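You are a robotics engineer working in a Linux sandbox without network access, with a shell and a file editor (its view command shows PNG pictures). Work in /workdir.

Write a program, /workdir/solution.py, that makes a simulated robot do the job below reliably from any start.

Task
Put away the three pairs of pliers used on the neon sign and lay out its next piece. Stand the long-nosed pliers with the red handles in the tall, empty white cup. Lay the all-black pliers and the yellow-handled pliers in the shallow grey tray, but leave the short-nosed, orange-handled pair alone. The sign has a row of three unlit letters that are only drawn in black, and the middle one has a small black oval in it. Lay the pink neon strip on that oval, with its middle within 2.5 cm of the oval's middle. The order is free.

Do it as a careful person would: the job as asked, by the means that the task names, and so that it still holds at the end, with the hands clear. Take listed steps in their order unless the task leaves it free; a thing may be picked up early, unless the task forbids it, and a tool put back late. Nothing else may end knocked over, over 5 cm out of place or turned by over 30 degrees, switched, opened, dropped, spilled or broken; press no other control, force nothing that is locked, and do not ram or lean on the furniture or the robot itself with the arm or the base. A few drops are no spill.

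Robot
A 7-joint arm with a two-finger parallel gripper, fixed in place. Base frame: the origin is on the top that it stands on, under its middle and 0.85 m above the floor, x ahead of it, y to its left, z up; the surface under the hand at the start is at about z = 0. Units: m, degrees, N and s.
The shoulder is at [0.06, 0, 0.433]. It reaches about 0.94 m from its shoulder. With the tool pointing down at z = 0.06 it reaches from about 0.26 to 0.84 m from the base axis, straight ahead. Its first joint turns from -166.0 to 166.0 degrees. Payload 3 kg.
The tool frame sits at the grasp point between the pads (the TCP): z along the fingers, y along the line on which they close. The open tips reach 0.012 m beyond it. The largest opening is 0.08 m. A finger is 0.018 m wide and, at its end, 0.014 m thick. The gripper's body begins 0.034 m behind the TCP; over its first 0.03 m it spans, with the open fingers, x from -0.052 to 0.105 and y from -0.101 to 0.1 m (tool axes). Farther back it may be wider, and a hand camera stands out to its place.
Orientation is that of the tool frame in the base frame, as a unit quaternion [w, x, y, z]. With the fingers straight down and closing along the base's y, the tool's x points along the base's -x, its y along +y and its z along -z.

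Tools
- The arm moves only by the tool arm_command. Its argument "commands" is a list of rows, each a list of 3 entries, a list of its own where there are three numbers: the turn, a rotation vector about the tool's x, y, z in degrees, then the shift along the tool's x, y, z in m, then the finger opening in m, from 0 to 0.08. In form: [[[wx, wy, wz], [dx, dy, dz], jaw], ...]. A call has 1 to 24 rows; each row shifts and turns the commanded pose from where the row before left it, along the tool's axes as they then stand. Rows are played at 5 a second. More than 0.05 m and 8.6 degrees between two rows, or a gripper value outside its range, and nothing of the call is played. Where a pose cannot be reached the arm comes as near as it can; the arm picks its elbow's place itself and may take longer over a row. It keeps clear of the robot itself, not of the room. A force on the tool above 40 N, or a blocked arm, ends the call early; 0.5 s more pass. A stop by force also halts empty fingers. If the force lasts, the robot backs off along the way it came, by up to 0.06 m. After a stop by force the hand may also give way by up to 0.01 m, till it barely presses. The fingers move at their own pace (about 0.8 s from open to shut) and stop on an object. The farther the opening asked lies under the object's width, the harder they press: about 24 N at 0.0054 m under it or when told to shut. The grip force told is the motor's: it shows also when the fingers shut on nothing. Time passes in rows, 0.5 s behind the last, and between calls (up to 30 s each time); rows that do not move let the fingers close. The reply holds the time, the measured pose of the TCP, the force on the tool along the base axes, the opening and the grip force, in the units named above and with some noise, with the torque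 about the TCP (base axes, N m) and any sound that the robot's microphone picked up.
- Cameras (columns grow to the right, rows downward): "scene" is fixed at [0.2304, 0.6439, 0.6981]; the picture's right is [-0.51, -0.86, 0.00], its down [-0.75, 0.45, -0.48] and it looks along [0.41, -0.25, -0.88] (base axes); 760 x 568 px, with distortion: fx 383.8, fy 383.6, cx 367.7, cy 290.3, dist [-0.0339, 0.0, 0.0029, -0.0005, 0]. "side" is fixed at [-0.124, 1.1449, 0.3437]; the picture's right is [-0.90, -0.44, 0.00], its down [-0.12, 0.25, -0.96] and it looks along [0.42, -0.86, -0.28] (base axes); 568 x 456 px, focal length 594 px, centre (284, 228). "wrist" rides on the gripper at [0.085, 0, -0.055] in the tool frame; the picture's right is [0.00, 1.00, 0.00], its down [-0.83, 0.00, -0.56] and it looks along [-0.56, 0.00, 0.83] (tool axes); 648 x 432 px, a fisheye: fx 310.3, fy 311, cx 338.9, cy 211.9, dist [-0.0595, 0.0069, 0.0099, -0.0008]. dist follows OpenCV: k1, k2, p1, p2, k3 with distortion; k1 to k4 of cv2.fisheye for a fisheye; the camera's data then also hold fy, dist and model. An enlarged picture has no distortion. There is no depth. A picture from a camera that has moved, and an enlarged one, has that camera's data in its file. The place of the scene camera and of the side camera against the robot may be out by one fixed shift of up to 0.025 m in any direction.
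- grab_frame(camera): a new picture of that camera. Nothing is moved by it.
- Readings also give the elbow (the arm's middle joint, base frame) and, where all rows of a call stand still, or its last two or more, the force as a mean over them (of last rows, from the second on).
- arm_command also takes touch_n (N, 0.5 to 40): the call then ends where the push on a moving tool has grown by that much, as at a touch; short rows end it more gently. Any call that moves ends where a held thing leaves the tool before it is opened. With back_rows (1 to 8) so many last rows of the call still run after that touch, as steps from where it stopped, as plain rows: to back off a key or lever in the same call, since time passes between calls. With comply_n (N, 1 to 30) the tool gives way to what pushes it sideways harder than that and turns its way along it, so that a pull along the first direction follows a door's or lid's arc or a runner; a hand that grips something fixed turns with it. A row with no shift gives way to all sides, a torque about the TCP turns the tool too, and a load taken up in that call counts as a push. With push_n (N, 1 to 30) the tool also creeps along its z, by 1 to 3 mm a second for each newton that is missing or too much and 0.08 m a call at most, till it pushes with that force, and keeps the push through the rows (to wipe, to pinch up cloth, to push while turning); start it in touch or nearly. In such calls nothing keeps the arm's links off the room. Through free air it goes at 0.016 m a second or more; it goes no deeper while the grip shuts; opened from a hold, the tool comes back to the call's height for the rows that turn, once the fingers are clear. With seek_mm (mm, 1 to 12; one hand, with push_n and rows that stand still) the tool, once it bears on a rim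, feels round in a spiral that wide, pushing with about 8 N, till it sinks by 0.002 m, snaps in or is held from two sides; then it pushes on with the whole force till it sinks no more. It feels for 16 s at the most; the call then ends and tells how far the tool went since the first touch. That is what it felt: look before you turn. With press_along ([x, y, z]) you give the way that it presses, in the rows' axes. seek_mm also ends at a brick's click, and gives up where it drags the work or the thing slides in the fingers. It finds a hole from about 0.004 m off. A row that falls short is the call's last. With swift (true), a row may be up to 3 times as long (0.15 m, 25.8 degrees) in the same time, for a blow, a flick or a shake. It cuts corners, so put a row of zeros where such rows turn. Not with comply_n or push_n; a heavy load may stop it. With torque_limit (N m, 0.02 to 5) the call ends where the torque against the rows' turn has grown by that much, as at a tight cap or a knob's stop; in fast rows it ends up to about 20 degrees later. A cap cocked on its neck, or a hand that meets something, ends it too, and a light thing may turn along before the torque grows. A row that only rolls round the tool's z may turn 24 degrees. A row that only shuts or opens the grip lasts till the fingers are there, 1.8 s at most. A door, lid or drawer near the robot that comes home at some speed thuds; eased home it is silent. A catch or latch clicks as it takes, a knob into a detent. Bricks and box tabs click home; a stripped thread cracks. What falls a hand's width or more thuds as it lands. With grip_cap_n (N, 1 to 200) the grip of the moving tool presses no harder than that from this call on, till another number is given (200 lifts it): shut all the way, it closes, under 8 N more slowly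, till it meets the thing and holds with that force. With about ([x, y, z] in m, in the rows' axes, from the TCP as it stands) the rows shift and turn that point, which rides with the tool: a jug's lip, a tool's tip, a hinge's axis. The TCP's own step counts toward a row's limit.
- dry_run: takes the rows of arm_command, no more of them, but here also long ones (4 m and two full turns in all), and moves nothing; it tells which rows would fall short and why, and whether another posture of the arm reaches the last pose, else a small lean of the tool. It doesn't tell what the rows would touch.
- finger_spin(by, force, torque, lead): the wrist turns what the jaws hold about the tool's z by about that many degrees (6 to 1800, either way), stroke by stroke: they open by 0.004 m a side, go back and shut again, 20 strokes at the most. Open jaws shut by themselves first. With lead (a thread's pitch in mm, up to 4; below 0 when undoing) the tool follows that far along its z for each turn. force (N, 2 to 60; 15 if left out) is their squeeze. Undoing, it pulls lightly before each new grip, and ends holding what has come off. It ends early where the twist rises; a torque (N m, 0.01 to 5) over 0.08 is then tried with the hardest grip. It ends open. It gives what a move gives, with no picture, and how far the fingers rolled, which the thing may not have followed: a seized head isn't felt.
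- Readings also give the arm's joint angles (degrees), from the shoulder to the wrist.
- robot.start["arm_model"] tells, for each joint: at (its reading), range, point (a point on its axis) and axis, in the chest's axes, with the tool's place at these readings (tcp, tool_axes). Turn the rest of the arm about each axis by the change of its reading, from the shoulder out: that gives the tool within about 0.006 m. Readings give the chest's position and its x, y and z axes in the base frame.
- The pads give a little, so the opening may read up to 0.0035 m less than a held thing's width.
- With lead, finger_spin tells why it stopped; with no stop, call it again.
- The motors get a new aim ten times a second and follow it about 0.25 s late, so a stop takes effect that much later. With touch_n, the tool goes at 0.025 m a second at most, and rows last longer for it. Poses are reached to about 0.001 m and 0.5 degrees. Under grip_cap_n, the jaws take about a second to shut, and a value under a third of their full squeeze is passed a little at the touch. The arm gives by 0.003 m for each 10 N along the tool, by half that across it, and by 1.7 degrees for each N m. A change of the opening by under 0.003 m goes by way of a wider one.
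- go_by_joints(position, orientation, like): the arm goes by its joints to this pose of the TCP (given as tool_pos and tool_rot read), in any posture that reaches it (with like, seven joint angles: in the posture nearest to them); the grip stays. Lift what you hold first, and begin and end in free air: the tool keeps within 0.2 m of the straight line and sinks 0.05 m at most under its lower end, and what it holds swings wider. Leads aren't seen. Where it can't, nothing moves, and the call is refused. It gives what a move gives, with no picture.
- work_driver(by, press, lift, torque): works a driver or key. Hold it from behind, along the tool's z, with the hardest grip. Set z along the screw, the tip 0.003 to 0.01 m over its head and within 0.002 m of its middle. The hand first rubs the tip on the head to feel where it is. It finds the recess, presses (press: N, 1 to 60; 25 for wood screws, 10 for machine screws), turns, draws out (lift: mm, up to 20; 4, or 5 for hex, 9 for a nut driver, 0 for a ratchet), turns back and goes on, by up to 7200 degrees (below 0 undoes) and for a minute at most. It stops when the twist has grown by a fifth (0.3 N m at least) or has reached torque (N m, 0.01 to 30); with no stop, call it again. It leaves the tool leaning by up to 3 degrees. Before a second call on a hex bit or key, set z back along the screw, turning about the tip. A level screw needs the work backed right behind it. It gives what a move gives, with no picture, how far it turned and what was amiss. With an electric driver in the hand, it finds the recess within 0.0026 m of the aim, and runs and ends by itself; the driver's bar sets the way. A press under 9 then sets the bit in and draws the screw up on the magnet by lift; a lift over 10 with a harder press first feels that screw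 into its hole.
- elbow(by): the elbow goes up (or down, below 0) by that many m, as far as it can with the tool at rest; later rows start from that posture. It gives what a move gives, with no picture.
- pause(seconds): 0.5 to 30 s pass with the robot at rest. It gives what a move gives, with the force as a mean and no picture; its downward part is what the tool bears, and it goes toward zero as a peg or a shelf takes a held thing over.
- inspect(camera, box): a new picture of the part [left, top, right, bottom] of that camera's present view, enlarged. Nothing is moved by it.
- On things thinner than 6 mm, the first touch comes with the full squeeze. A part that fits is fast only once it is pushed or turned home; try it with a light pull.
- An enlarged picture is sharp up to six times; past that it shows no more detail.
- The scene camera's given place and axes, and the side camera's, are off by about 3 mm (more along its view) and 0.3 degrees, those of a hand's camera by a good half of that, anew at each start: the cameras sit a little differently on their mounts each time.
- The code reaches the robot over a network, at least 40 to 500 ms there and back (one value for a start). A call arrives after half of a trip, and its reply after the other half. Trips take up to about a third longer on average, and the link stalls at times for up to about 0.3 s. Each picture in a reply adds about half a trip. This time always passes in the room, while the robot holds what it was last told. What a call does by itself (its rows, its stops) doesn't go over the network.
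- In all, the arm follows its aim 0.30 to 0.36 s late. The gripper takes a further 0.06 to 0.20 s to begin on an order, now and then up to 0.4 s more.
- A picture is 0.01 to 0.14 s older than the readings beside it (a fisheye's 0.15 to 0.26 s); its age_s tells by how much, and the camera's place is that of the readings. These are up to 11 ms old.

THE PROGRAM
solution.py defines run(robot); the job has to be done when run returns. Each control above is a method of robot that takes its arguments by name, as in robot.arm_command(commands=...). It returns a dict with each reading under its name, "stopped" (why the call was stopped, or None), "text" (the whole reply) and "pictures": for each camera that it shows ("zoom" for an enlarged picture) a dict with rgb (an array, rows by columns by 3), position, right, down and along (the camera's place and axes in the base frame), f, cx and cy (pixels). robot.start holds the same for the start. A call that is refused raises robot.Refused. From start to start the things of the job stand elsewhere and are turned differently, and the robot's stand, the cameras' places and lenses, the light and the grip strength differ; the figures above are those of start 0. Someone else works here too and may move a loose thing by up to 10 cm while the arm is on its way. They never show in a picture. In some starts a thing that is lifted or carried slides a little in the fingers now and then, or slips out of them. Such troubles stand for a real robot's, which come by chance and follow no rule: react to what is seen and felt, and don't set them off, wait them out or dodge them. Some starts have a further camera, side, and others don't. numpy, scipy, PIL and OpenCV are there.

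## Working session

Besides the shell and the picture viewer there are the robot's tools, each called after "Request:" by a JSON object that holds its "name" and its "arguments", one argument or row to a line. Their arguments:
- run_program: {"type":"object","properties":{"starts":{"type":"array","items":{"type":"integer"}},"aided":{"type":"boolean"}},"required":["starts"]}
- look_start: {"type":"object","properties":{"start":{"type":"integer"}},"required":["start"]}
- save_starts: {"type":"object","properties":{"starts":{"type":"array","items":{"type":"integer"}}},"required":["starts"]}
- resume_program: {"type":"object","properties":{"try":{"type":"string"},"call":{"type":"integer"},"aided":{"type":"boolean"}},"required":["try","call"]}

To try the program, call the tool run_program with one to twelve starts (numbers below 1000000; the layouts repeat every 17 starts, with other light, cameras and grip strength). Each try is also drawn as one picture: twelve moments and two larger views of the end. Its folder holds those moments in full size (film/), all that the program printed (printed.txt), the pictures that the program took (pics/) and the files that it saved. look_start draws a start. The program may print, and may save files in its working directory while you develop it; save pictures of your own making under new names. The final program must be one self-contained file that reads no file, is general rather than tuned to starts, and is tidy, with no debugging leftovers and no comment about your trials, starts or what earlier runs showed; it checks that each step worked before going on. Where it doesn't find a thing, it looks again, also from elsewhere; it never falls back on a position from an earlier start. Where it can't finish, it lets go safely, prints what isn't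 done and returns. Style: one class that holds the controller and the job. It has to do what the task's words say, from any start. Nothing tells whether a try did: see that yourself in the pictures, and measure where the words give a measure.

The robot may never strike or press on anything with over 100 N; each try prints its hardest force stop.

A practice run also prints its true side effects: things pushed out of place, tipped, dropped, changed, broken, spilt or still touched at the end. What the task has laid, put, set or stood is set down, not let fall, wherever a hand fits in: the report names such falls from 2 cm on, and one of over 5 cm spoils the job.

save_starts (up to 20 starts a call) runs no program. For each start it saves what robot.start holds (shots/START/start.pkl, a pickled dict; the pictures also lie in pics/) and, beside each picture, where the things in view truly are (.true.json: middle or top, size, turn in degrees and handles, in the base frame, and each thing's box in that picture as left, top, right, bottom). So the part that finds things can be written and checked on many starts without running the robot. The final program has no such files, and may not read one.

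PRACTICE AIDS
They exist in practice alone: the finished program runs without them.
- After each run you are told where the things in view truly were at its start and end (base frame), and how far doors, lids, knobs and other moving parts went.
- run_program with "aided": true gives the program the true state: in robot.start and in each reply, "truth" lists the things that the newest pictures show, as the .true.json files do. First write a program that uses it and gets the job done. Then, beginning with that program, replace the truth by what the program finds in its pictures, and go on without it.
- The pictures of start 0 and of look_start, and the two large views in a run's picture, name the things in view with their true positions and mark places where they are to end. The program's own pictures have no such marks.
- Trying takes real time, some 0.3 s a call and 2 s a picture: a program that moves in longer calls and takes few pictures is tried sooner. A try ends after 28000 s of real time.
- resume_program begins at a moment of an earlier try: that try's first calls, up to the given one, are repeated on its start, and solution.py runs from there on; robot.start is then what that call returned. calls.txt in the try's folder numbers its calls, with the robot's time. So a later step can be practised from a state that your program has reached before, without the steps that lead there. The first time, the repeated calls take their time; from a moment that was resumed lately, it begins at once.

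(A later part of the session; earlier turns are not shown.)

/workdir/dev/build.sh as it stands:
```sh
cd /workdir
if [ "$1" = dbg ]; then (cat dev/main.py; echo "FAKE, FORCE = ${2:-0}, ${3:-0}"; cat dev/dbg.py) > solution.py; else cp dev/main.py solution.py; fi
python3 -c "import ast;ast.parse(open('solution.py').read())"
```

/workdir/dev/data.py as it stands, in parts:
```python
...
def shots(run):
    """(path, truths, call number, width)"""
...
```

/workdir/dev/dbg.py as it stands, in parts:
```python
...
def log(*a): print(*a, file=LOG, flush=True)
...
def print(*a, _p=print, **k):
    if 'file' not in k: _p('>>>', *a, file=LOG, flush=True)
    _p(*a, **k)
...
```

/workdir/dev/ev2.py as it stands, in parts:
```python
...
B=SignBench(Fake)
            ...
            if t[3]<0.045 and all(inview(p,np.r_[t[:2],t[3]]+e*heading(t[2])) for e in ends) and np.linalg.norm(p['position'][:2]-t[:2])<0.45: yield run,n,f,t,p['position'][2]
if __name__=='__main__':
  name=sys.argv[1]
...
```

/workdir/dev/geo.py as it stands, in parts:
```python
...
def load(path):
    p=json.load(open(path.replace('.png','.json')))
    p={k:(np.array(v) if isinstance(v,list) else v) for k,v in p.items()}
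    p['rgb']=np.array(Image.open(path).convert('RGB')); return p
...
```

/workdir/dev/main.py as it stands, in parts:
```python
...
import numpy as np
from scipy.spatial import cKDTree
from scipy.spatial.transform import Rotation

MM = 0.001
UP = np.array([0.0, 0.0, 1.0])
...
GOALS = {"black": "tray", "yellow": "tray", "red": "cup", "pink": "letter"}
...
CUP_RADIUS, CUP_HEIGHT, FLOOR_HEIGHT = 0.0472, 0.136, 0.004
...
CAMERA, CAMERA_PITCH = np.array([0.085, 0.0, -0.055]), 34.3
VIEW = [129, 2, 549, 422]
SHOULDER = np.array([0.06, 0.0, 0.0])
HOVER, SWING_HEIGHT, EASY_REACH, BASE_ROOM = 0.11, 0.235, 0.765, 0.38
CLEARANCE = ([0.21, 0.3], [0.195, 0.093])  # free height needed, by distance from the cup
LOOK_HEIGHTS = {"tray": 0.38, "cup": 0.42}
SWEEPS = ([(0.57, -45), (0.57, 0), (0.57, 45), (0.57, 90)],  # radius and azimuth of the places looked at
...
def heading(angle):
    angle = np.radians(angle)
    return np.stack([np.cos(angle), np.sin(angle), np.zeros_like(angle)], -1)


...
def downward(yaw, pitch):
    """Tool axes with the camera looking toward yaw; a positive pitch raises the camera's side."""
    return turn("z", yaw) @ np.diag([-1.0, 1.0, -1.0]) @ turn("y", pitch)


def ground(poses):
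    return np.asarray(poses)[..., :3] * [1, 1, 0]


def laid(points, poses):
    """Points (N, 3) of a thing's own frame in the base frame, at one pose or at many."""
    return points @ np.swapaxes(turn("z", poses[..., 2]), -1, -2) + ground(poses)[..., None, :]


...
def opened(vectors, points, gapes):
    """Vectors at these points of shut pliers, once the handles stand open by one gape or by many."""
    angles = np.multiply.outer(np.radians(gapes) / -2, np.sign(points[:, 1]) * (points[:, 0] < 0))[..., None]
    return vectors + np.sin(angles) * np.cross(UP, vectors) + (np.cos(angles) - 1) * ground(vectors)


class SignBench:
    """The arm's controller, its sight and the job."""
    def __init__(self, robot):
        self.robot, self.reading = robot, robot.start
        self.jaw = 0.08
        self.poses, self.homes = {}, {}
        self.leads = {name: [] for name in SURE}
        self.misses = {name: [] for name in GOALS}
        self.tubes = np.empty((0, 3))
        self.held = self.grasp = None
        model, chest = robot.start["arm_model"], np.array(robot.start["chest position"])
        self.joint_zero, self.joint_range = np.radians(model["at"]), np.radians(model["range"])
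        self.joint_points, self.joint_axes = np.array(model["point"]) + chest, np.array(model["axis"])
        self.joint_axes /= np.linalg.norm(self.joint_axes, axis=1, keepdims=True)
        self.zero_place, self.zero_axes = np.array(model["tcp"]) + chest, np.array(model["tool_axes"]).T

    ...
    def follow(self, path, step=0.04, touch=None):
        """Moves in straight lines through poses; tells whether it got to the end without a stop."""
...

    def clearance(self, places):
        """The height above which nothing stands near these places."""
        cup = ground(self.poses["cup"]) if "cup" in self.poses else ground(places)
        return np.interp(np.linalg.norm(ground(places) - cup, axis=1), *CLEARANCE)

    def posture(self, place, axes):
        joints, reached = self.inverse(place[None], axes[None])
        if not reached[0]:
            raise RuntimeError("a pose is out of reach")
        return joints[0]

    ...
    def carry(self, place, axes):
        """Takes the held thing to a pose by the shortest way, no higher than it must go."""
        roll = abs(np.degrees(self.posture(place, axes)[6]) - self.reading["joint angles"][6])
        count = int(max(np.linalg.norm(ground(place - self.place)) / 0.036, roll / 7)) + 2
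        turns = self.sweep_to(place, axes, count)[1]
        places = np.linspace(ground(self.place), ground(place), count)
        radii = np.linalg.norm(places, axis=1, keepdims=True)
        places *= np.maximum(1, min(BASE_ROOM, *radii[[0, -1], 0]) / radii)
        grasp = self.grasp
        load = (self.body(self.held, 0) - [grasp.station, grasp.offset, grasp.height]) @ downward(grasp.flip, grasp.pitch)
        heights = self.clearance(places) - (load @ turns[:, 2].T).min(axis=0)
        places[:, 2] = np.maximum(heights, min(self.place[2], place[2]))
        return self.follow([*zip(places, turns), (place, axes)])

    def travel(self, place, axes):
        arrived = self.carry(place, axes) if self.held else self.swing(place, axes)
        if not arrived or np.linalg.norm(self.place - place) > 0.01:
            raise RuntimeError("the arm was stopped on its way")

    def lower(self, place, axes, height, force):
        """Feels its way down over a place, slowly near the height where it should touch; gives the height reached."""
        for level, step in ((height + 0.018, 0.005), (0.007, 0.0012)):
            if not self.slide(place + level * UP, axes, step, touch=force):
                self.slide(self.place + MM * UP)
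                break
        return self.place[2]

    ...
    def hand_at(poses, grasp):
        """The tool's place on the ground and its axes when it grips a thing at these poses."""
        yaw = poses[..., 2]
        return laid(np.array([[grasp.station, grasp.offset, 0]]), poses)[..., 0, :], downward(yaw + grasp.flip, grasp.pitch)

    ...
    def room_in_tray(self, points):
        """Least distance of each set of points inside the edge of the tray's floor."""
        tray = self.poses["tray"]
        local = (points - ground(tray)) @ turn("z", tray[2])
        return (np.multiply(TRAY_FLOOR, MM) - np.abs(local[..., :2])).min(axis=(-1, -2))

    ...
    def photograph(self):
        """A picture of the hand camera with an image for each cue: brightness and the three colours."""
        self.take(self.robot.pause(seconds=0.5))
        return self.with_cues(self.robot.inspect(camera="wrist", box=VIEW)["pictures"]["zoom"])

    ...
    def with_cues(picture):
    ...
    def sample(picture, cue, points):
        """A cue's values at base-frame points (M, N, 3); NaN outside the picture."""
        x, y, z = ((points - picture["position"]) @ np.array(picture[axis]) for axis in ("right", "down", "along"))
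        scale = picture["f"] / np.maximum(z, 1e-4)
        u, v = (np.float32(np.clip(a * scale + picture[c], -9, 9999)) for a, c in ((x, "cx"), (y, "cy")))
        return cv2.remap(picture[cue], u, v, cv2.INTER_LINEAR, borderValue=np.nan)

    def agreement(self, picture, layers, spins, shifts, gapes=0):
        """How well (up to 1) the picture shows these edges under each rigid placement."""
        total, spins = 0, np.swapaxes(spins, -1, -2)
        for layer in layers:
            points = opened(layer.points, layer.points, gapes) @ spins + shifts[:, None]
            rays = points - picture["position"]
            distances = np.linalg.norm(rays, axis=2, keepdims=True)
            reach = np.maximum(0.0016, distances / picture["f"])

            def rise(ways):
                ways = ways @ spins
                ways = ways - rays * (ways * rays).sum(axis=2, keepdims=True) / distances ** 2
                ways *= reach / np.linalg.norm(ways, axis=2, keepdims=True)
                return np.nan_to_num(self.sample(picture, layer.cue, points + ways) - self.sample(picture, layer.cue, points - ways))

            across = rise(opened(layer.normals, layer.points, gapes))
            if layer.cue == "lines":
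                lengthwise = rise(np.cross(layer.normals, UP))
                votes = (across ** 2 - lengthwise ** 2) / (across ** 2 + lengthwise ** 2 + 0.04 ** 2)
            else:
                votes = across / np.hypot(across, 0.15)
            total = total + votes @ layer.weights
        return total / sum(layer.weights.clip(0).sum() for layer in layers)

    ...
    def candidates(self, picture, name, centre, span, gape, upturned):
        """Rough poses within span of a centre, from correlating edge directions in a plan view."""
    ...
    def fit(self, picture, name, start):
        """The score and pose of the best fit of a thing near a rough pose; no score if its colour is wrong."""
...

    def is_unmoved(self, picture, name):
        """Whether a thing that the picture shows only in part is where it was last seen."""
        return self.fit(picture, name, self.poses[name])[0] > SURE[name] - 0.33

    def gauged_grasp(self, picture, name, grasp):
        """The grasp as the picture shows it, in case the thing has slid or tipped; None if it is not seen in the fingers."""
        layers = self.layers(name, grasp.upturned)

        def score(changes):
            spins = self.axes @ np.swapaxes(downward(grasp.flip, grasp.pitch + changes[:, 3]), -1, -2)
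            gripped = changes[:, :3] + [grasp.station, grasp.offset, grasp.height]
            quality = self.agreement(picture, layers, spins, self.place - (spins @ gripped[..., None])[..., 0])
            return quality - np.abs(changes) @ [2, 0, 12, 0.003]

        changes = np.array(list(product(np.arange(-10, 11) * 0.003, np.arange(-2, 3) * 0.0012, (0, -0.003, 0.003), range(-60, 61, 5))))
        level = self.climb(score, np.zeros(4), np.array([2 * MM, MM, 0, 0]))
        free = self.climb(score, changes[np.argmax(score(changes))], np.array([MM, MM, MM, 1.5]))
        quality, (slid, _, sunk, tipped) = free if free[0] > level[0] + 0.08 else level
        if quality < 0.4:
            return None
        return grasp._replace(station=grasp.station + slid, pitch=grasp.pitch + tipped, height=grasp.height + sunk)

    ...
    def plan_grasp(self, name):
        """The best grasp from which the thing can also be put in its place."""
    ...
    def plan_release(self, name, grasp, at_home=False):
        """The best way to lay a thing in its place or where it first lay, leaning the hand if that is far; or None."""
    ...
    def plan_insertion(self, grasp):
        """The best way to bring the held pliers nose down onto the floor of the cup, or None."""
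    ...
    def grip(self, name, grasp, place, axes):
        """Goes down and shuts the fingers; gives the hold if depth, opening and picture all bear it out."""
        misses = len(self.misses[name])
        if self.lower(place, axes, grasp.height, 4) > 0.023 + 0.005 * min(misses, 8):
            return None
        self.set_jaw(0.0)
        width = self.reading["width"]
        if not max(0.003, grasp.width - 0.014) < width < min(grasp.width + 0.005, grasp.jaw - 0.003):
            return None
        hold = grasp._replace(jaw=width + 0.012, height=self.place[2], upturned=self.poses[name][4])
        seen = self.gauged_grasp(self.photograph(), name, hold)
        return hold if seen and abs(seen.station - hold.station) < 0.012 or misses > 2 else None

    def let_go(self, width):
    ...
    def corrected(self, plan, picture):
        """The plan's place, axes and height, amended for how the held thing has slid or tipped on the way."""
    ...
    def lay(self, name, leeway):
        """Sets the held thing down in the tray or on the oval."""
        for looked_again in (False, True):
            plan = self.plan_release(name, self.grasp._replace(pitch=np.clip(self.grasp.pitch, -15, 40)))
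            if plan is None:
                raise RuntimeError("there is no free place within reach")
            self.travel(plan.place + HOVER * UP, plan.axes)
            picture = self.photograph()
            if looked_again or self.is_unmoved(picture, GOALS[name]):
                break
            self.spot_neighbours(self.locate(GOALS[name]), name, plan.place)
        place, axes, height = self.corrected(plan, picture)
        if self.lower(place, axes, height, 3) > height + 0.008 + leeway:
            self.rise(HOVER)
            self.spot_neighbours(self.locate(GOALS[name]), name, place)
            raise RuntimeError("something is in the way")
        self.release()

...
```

```bash
cd /workdir && python3 - <<'E'
p='dev/main.py'; s=open(p).read()
def rep(a,b):
    global s
    assert s.count(a)==1,(a,s.count(a)); s=s.replace(a,b)
def between(a,b,new):
    global s
    i=s.index(a); j=s.index(b,i); s=s[:i]+new+s[j:]
rep("from scipy.spatial import cKDTree\n","from scipy.ndimage import maximum_filter1d\nfrom scipy.spatial import cKDTree\n")
rep("CLEARANCE = ([0.21, 0.3], [0.195, 0.093])  # free height needed, by distance from the cup\n",
    "OVER_FLAT, OVER_CLUTTER, OVER_CUP = 0.04, 0.093, 0.175  # free heights for carrying\n")
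rep("VIEW = [129, 2, 549, 422]\n","HAND = np.array([*product(np.linspace(-0.052, 0.105, 5), np.linspace(-0.1, 0.1, 5), [-0.034]), (0, -0.06, 0), (0, 0.06, 0)])\nVIEW = [129, 2, 549, 422]\n")
between("    def clearance(self, places):","    def posture(",'''    def clearance(self, points):
        """The free height at these points; all lies flat along the row of letters and on into the tray."""
        if not {"letter", "tray", "cup"} <= set(self.poses):
            return OVER_CUP
        oval, tray, cup = (ground(self.poses[name]) for name in ("letter", "tray", "cup"))
        points, way = ground(points), tray - oval
        abreast = oval + ((points - oval) @ way / (way @ way)).clip(-0.55, 1)[..., None] * way
        flat = (np.linalg.norm(points - abreast, axis=-1) < 0.1) | (self.room_in_tray(points[..., None, :]) > -0.03)
        by_cup = np.linalg.norm(points - cup, axis=-1) < CUP_RADIUS + 0.05
        return np.select([by_cup, flat], [OVER_CUP, OVER_FLAT], OVER_CLUTTER)

''')
rep('''        heights = self.clearance(places) - (load @ turns[:, 2].T).min(axis=0)
        places[:, 2] = np.maximum(heights, min(self.place[2], place[2]))
''','''        offsets = np.vstack([load, HAND]) @ np.swapaxes(turns, 1, 2)
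        heights = (self.clearance(places[:, None] + offsets) - offsets[..., 2]).max(axis=1)
        places[:, 2] = np.maximum(maximum_filter1d(heights, 3), min(self.place[2], place[2]))
''')
between("    def is_unmoved(","    def gauged_grasp(","")
between("        for looked_again in (False, True):","        if self.lower(place, axes, height, 3) > height + 0.008",'''        plan = self.plan_release(name, self.grasp._replace(pitch=np.clip(self.grasp.pitch, -15, 40)))
        if plan is None:
            raise RuntimeError("there is no free place within reach")
        self.travel(plan.place + (plan.height + OVER_FLAT) * UP, plan.axes)
        place, axes, height = self.corrected(plan, self.photograph())
''')
rep("                self.travel(plan.place + HOVER * UP, plan.axes)\n","                self.travel(plan.place + (plan.height + OVER_FLAT) * UP, plan.axes)\n")
rep("        return hold if seen and abs(seen.station - hold.station) < 0.012 or misses > 2 else None\n",
'''        if seen and abs(seen.station - hold.station) < 0.012:
            return seen
        return hold if misses > 2 else None
''')
open(p,'w').write(s)
d=open('dev/dbg.py').read()
i=d.index("    def is_unmoved"); j=d.index("    def agreement"); d=d[:i]+'''    def follow(s, path, *a, **k):
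        if len(path) > 1: log('   CARRY', [int(p[2] * 1e3) for p, _ in path])
        return super().follow(path, *a, **k)
'''+d[j:]
open('dev/dbg.py','w').write(d)
E
cd dev && cat > t10.py <<'E'
from ev2 import *
import re
# carry heights for the nominal picks
for cup in ((.163,.507),(.182,.643),(.015,.585)):
    B.poses={'letter':np.array([.4965,.171,90,0,0]),'tray':np.array([.412,.65,0,0,0]),'cup':np.array([*cup,0,0,0]),
      'black':np.array([.524,.055,88,0,0]),'yellow':np.array([.56,-.051,110.8,0,0]),'red':np.array([.453,-.016,258,0,0]),'pink':np.array([.397,.328,90,0,0])}
    for name in GOALS:
        B.held=None;g=B.plan_grasp(name);pl,ax=B.hand_at(B.poses[name],g);pl=pl+.047*UP
        B.reading={'tool_pos':pl,'tool_rot':np.roll(Rotation.from_matrix(ax).as_quat(),1),'joint angles':np.degrees(B.posture(pl,ax))}
        B.held,B.grasp=name,g
        P=B.plan_insertion(g) if name=='red' else B.plan_release(name,g)
        B.follow=lambda path:print(name,g.flip,g.pitch,P.place.round(2)[:2],[int(p[2]*1e3) for p,_ in path])
        B.carry(P.place+(P.height+(CUP_HEIGHT+.025 if name=='red' else OVER_FLAT))*UP,P.axes)
        if name in('black','yellow'):
            yaw=np.degrees(np.arctan2(*(P.axes@downward(g.flip,g.pitch)[0])[1::-1]));B.poses[name]=np.r_[(P.place-g.station*heading(yaw))[:2],yaw,0,0]
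E
python3 t10.py
```

```text
black 0 0 [0.44 0.64] [59, 59, 59, 59, 59, 59, 59, 59, 59, 59, 59, 59, 59, 59, 59, 59, 59, 59, 57, 57]
yellow 0 0 [0.36 0.69] [59, 59, 59, 59, 59, 59, 59, 59, 59, 59, 59, 59, 59, 59, 59, 59, 59, 59, 59, 58, 59, 59, 59, 58, 57]
red 180 25 [0.18 0.5 ] [110, 110, 113, 117, 122, 130, 139, 149, 160, 172, 185, 198, 211, 222, 231, 283, 325, 326, 326, 314]Traceback (most recent call last):
  File "/workdir/dev/t10.py", line 8, in <module>
    B.held=None;g=B.plan_grasp(name);pl,ax=B.hand_at(B.poses[name],g);pl=pl+.047*UP
                  ~~~~~~~~~~~~^^^^^^
  File "/workdir/dev/main.py", line 661, in plan_grasp
    release = self.plan_insertion(grasp) if self.suits_cup(name, grasp) else self.plan_release(name, grasp)
                                                                             ~~~~~~~~~~~~~~~~~^^^^^^^^^^^^^
  File "/workdir/dev/main.py", line 705, in plan_release
    poses = self.homes[name][None]
            ~~~~~~~~~~^^^^^^
KeyError: 'pink'
```

```bash
cd /workdir/dev && cat > t11.py <<'E'
from ev2 import *
from multiprocessing import Pool
import main
orig=SignBench.layers
def layers(name,up=False):
    L=orig(name,up)
    return [L[0],L[2]] if up and name=='yellow' else L
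B.layers=layers
jobs=[]
for d in sorted(glob.glob('/workdir/runs/01[4568]*')):
    run=os.path.basename(d)
    for f,T,n,w in shots(run):
        c=json.load(open(f.replace('.png','.json')))
        if c['position'][2]>0.28 and w>0.07 and 'black' in T: jobs.append((run,n,f,T))
true=[j for j in jobs if j[0].startswith('018')]
jobs=[j for j in jobs if j not in true][::3]+true
def one(j):
    run,n,f,T=j;p=B.with_cues(load(f))
    B.poses={k:np.r_[v[:3],0,0] for k,v in T.items() if k in('black','red','pink')}
    al=np.array(p['along']);pos=np.array(p['position']);c=pos-al*pos[2]/al[2]
    out=[]
    for g in ((0,) if pos[2]>.5 else (0,8,16)):
        for r in B.candidates(p,'yellow',c,0.45 if pos[2]>.5 else .25,g,True):
            q,pose=B.fit(p,'yellow',r)
            if q>0: out.append((round(q+.2,2),run,n,round(pos[2],2),pose.round(3).tolist(),'Y' if 'yellow' in T and np.linalg.norm(T['yellow'][:2]-pose[:2])<.05 else ''))
    return out
if __name__=='__main__':
    print(len(jobs))
    with Pool(2) as P: R=sum(P.map(one,jobs),[])
    R.sort(reverse=True)
    for r in [r for r in R if r[1].startswith('018')][:14]: print(r)
    print()
    for r in [r for r in R if not r[1].startswith('018')][:25]: print(r)
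E
time python3 t11.py | sed 's/np.float64//g'
```

```text
107
((0.78), '018_start113', 95, (0.38), [0.337, 0.72, 242.108, 0.745, 1.0], '')
((0.75), '018_start113', 53, (0.62), [0.508, 0.432, 121.411, 1.109, 1.0], 'Y')
((0.74), '018_start113', 98, (0.42), [0.353, 0.697, 226.469, 13.27, 1.0], 'Y')
((0.74), '018_start113', 98, (0.42), [0.353, 0.696, 226.642, 12.855, 1.0], 'Y')
((0.74), '018_start113', 98, (0.42), [0.295, 0.701, 258.257, 17.352, 1.0], '')
((0.74), '018_start113', 10, (0.62), [0.486, 0.339, 158.644, 0.169, 1.0], 'Y')
((0.73), '018_start113', 98, (0.42), [0.38, 0.684, 210.14, 0.307, 1.0], 'Y')
((0.73), '018_start113', 87, (0.38), [0.382, 0.688, 208.044, 0.0, 1.0], 'Y')
((0.73), '018_start113', 50, (0.62), [0.523, -0.373, 187.496, 0.0, 1.0], '')
((0.72), '018_start113', 98, (0.42), [0.384, 0.693, 204.61, 0.0, 1.0], 'Y')
((0.72), '018_start113', 95, (0.38), [0.378, 0.685, 208.163, 0.0, 1.0], 'Y')
((0.7), '018_start113', 7, (0.62), [0.52, -0.369, 182.988, 0.0, 1.0], '')
((0.69), '018_start113', 60, (0.33), [0.507, 0.435, 122.197, 0.0, 1.0], 'Y')
((0.69), '018_start113', 50, (0.62), [0.509, -0.371, 183.478, 1.125, 1.0], '')

((0.82), '015_start35', 82, (0.42), [0.356, 0.738, 58.883, 1.763, 1.0], 'Y')
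((0.82), '015_start35', 82, (0.42), [0.356, 0.738, 58.881, 1.657, 1.0], 'Y')
((0.79), '015_start35', 149, (0.42), [0.356, 0.738, 58.637, 1.614, 1.0], 'Y')
((0.79), '015_start35', 149, (0.42), [0.356, 0.738, 58.592, 1.213, 1.0], 'Y')
((0.79), '014_start3', 95, (0.33), [0.411, 0.669, 210.827, 1.053, 1.0], 'Y')
((0.75), '015_start28', 82, (0.42), [0.293, 0.707, 257.199, 17.656, 1.0], '')
((0.74), '015_start28', 181, (0.42), [0.292, 0.7, 258.17, 14.728, 1.0], '')
((0.74), '014_start13', 120, (0.42), [0.373, 0.672, 226.482, 20.489, 1.0], 'Y')
((0.73), '014_start15', 73, (0.38), [0.506, 0.666, 53.819, 2.644, 1.0], 'Y')
((0.73), '014_start15', 73, (0.38), [0.506, 0.666, 53.705, 2.869, 1.0], 'Y')
((0.71), '015_start40', 4, (0.62), [0.554, -0.046, 107.445, 1.937, 1.0], 'Y')
((0.71), '014_start11', 157, (0.42), [0.325, 0.704, 242.187, 3.295, 1.0], 'Y')
((0.7), '015_start46', 4, (0.62), [0.562, -0.021, 274.678, 6.824, 1.0], 'Y')
((0.7), '015_start46', 4, (0.62), [0.562, -0.047, 105.541, 3.231, 1.0], 'Y')
((0.7), '015_start28', 181, (0.42), [0.29, 0.693, 258.088, 12.545, 1.0], '')
((0.7), '015_start22', 4, (0.62), [0.345, -0.44, 225.952, 2.798, 1.0], 'Y')
((0.7), '014_start15', 7, (0.62), [0.561, -0.062, 271.184, 3.086, 1.0], 'Y')
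((0.7), '014_start14', 7, (0.62), [0.557, -0.013, 271.713, 3.398, 1.0], 'Y')
((0.7), '014_start13', 120, (0.42), [0.366, 0.662, 228.028, 17.28, 1.0], 'Y')
((0.69), '015_start40', 4, (0.62), [0.554, -0.021, 274.749, 6.556, 1.0], 'Y')
((0.69), '014_start11', 157, (0.42), [0.359, 0.699, 226.088, 19.395, 1.0], 'Y')
((0.68), '015_start28', 181, (0.42), [0.33, 0.681, 229.71, 0.0, 1.0], '')
((0.68), '014_start13', 120, (0.42), [0.349, 0.65, 223.975, 12.555, 1.0], 'Y')
((0.68), '014_start13', 120, (0.42), [0.337, 0.679, 241.099, 1.706, 1.0], 'Y')
((0.67), '015_start28', 82, (0.42), [0.291, 0.688, 259.786, 11.027, 1.0], '')
real	1m38.481s
user	3m2.755s
sys	0m1.208s
```

```bash
cd /workdir/dev && cat > t12.py <<'E'
from ev2 import *
tiles=[]
for run,n,pose in [('018_start113',50,[0.523,-0.373,187.496,0,1]),('018_start113',7,[0.52,-0.369,182.988,0,1]),('015_start28',82,[0.293,0.707,257.199,17.656,1]),('018_start113',95,[0.337,0.72,242.108,0.745,1]),('018_start113',95,[0.378,0.685,208.163,0,1]),('018_start113',60,[0.507,0.435,122.197,0,1]),('018_start113',10,[0.486,0.339,158.644,0.169,1]),('015_start35',82,[0.356,0.738,58.883,1.763,1])]:
    S={s[2]:s for s in shots(run)};p=B.with_cues(load(S[n][0]));pose=np.array(pose,float)
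    L=B.layers('yellow',True)
    x,y=np.meshgrid(np.arange(-120,50,.5),np.arange(-55,55,.5))
    pts=laid(np.c_[x.ravel(),y.ravel(),np.full(x.size,11.)]*MM,pose).reshape(*x.shape,3)
    im=np.dstack([B.sample({**p,'c':np.float32(p['rgb'][...,k])},'c',pts) for k in (2,1,0)]);im=np.uint8(np.clip(np.nan_to_num(im)*1.3,0,255)).copy()
    for l in L:
        for a in opened(l.points,l.points,pose[3])[::2]: im[int((a[1]/MM+55)/.5),int((a[0]/MM+120)/.5)]=(0,255,0)
    tiles.append(im)
cv2.imwrite('a.png',np.vstack([np.hstack(tiles[:4]),np.hstack(tiles[4:])]))
E
python3 t12.py; sh story.sh 018_start113 | cut -c1-170 | sed -n 1,50p
```

```text
>>> ['stopped','text','time_s','tool_pos','tool_rot','force','mean force','torque','width','grip_force','joint
    T red [0.45,0.106,0.009,-104.0,0.0]
    T cup [0.159,0.692,0.004,98.0,0.0]
    T black [0.343,0.748,0.009,-120.0,0.0]
    T tray [0.412,0.75,0.003,90.0,0.0]
    T yellow [0.516,0.323,0.009,157.0,180.0]
    T pink [0.397,0.428,0.01,90.0,0.0]
#4 see cup:0.43@0.630,-0.070,0,g0
#7 see yellow:0.62@0.517,-0.374,186,g1 red:0.94@0.452,0.086,258,g0 pink:0.47@0.397,0.392,267,g0 letter:0.83@0.496,0.274,90,g0 cup:0.36@0.913,-0.274,0,g0
#10 see black:0.84@0.318,0.687,241,g0 yellow:0.68@0.485,0.339,159,g0 red:0.94@0.450,0.082,259,g0 pink:0.83@0.396,0.430,89,g0 letter:0.82@0.494,0.270,90,g0 tray:0.71@0.414
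#13 see black:0.84@0.321,0.696,240,g0 yellow:0.7@0.341,0.726,243,g2 pink:0.87@0.396,0.426,89,g0 tray:0.8@0.413,0.745,180,g0 cup:0.82@0.162,0.693,0,g0
#18 see yellow:0.0@0.337,0.721,244,g5
#23 see yellow:0.62@0.488,0.342,161,g5 pink:0.92@0.397,0.431,89,g0
GRASP yellow [-0.037,0.0,0.0,0.0,0.0496,0.0638,0.017,0.0]
#28 see yellow:0.53@0.490,0.341,162,g6
GRASP yellow [-0.037,0.0,0.0,0.0,0.0496,0.0642,0.017,0.0]
#31 touch [0.5255,0.3299,0.0267]
>>> yellow pliers into the tray: the fingers did not get round it
    T yellow [0.521,0.399,0.009,122.0,180.0]
#40 see yellow:0.5@0.565,0.340,291,g18
#43 see yellow:0.54@0.510,0.431,123,g0
#50 see yellow:0.62@0.517,-0.373,186,g0
#53 see yellow:0.63@0.508,0.430,122,g1
#60 see yellow:0.6@0.509,0.432,121,g0 pink:0.92@0.397,0.431,89,g0
GRASP yellow [-0.037,0.0,0.0,0.0,0.0496,0.0596,0.017,0.0]
#65 see yellow:0.59@0.511,0.428,125,g0
GRASP yellow [-0.037,0.0,0.0,0.0,0.0496,0.0596,0.017,0.0]
#68 touch [0.5326,0.3974,0.0167]
    T yellow [0.523,0.4,0.009,123.0,180.0]
GAUGE yellow grip [0.38,0.47] slid -0.0 tip 4.0 sunk -0.0
UNMOVED tray True 0.55
GAUGE yellow held [0.46,0.48] slid -5.0 tip 0.0 sunk 0.0
#78 touch [0.4211,0.7073,0.0198]
    T yellow [0.417,0.699,0.009,-152.0,180.0]
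#87 see tray:0.91@0.413,0.750,-0,g0 yellow:0.67@0.388,0.686,213,g0
DONE? yellow True
#91 see letter:0.91@0.496,0.271,89,g0 pink:0.5@0.397,0.393,267,g0
DONE? pink False
#95 see tray:0.86@0.413,0.751,0,g0 black:0.78@0.323,0.692,243,g0
DONE? black True
#95 see yellow:0.65@0.387,0.686,212,g0
DONE? yellow True
#98 see cup:0.76@0.158,0.691,0,g0
DONE handles 0.0
DONE? red False
>>> ['red','pink']
```

View /workdir/dev/a.png

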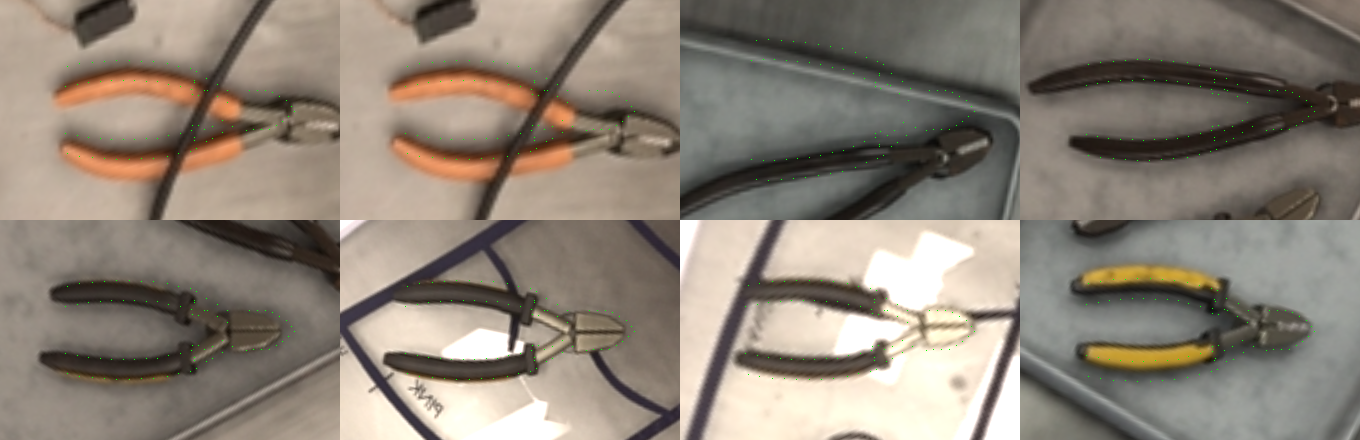

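```bash
cd /workdir/dev && grep -n -A12 "^#7 PIC" ../runs/018_start113/log.txt | head -8; cat > t13.py <<'E'
from ev2 import *
for run,n,pose in [('018_start113',50,[0.523,-0.373,187.496,0,1]),('018_start113',7,[0.52,-0.369,182.988,0,1]),('018_start113',95,[0.378,0.685,208.163,0,1]),('018_start113',60,[0.507,0.435,122.197,0,1]),('018_start113',10,[0.486,0.339,158.644,0.169,1]),('015_start35',82,[0.356,0.738,58.883,1.763,1])]:
    S={s[2]:s for s in shots(run)};p=B.with_cues(load(S[n][0]));pose=np.array(pose,float)
    layer=B.layers('yellow',True)[0]
    inside,outside=(laid(layer.points+d*layer.normals,pose)[None] for d in (.003,-.003))
    bg=np.median(B.sample(p,'dark',outside));i=B.sample(p,'dark',inside)
    sat=B.sample(p,'light',inside)-B.sample(p,'white',inside);so=B.sample(p,'light',outside)-B.sample(p,'white',outside)
    print(run,n,'bg',bg.round(2),'in',np.percentile(i,[10,25,50,90]).round(2),'light',np.percentile(B.sample(p,'light',inside),[10,50,90]).round(2),'sat',np.percentile(sat,[10,50,75,90]).round(2),np.median(so).round(2),'f',p['f'],int(0.0055*p['f']/p['position'][2])|1)
E
python3 t13.py
```

```text
13:#7 PIC
14-   match yellow 0 0.62 [0.5173, -0.3738, 186.2064, 1.2439, 1.0]
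15-   match red 0 0.94 [0.4517, 0.0855, 258.0373, 0.0, 0.0]
16-   match pink 0 0.47 [0.3965, 0.3917, 266.5207, 0.0, 0.0]
17-   match letter 0 0.83 [0.4957, 0.2735, 89.8017, 0.0, 0.0]
18-   match cup 0 0.36 [0.9134, -0.2742, 0.0, 0.0, 0.0]
19-#8 go_ t=243.6 [0.4574, 0.3975, 0.5387] w 0.0797   [43.3, 14.8, 2.1, 80.6, -0.6, 104.7, 0.5]
20-#10 PIC
018_start113 50 bg -4.96 in [-4.68 -4.64 -4.58 -4.17] light [4.17 4.58 4.68] sat [0.23 0.37 0.66 0.8 ] 0.33 f 294.2 3
018_start113 7 bg -4.93 in [-4.69 -4.64 -4.57 -4.16] light [4.17 4.57 4.69] sat [0.22 0.39 0.65 0.81] 0.29 f 294.2 3
018_start113 95 bg -4.43 in [-4.05 -3.99 -3.84 -3.76] light [3.79 3.89 4.05] sat [0.19 0.24 0.3  0.4 ] 0.15 f 294.2 5
018_start113 60 bg -4.97 in [-4.16 -4.12 -4.1  -3.96] light [3.98 4.14 4.21] sat [0.18 0.22 0.24 0.29] 0.16 f 294.2 5
018_start113 10 bg -5.05 in [-4.48 -4.38 -4.3  -4.21] light [4.22 4.31 4.48] sat [0.18 0.22 0.26 0.32] 0.16 f 294.2 3
015_start35 82 bg -4.65 in [-4.57 -4.26 -4.1  -3.64] light [3.64 4.1  4.57] sat [0.03 0.09 0.29 0.94] 0.05 f 294.2 3
```

```bash
cd /workdir/dev && python3 - <<'E'
import cv2,numpy as np
im=cv2.imread('a.png');print(im.shape)
for r in range(55,100,4): print(r,im[r,130][::-1],im[r+85,130][::-1])
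E
sed -i 's/^    bg=np.median/    print(np.round([B.sample({**p,"c":np.float32(p["rgb"][...,k])},"c",inside)[0,5:9] for k in range(3)]).T.tolist())\n    bg=np.median/' t13.py; python3 t13.py | head -4
```

```text
(440, 1360, 3)
55 [145 133 119] [139 124 112]
59 [131 119 105] [117 103  91]
63 [117 101  86] [98 80 67]
67 [100  73  54] [87 57 40]
71 [107  60  33] [107  58  32]
75 [164 100  63] [159  93  57]
79 [221 145 102] [214 136  92]
83 [239 158 110] [240 156 107]
87 [221 142  95] [232 148  98]
91 [199 131  92] [212 139  95]
95 [198 153 123] [196 143 110]
99 [198 170 150] [190 159 135]
[[71.0, 62.0, 55.0], [80.0, 70.0, 62.0], [85.0, 75.0, 66.0], [91.0, 81.0, 72.0]]
018_start113 50 bg -4.96 in [-4.68 -4.64 -4.58 -4.17] light [4.17 4.58 4.68] sat [0.23 0.37 0.66 0.8 ] 0.33 f 294.2 3
[[64.0, 55.0, 49.0], [71.0, 61.0, 54.0], [80.0, 70.0, 63.0], [88.0, 78.0, 70.0]]
018_start113 7 bg -4.93 in [-4.69 -4.64 -4.57 -4.16] light [4.17 4.57 4.69] sat [0.22 0.39 0.65 0.81] 0.29 f 294.2 3
```

```bash
cd /workdir && python3 - <<'E'
p='dev/main.py'; s=open(p).read()
a='''            poses = self.homes[name][None]
            if name == "pink" and not at_home:
                poses = self.poses["letter"] + np.outer(np.arange(0, 360, 30), np.eye(5)[2])
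'''
b='''            turns = np.outer(np.arange(0, 360, 30), np.eye(5)[2])
            poses = self.poses["letter"] + turns if name == "pink" and not at_home else self.homes[name][None]
'''
assert a in s; open(p,'w').write(s.replace(a,b))
E
cd dev && python3 t10.py; cd .. && sh dev/build.sh dbg
```

```text
black 0 0 [0.44 0.64] [59, 59, 59, 59, 59, 59, 59, 59, 59, 59, 59, 59, 59, 59, 59, 59, 59, 59, 57, 57]
yellow 0 0 [0.36 0.69] [59, 59, 59, 59, 59, 59, 59, 59, 59, 59, 59, 59, 59, 59, 59, 59, 59, 59, 59, 58, 59, 59, 59, 58, 57]
red 180 25 [0.18 0.5 ] [110, 110, 113, 117, 122, 130, 139, 149, 160, 172, 185, 198, 211, 222, 231, 283, 325, 326, 326, 314]
pink 0 0 [0.5  0.17] [92, 92, 92, 59, 59, 59, 58, 57]
black 0 0 [0.44 0.64] [59, 59, 59, 59, 59, 59, 59, 59, 59, 59, 59, 59, 59, 59, 59, 59, 59, 59, 57, 57]
yellow 0 0 [0.36 0.69] [59, 59, 59, 59, 59, 59, 59, 59, 59, 59, 59, 59, 59, 59, 59, 59, 59, 59, 59, 140, 140, 140, 141, 141, 57]
red 180 25 [0.2  0.64] [110, 110, 113, 117, 123, 130, 138, 148, 160, 172, 185, 197, 210, 221, 231, 256, 325, 326, 326, 314]
pink 0 0 [0.5  0.17] [92, 92, 92, 59, 59, 59, 58, 57]
black 0 0 [0.44 0.64] [59, 59, 59, 59, 59, 59, 59, 59, 59, 59, 59, 59, 59, 59, 59, 59, 59, 59, 57, 57]
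yellow 0 0 [0.36 0.69] [59, 59, 59, 59, 59, 59, 59, 59, 59, 59, 59, 59, 59, 59, 59, 59, 59, 59, 59, 58, 59, 59, 59, 58, 57]
red 180 25 [0.03 0.58] [110, 110, 112, 116, 121, 127, 135, 144, 155, 166, 178, 190, 202, 213, 224, 233, 256, 325, 326, 326, 314]
pink 0 0 [0.5  0.17] [92, 92, 92, 59, 59, 59, 58, 57]
```

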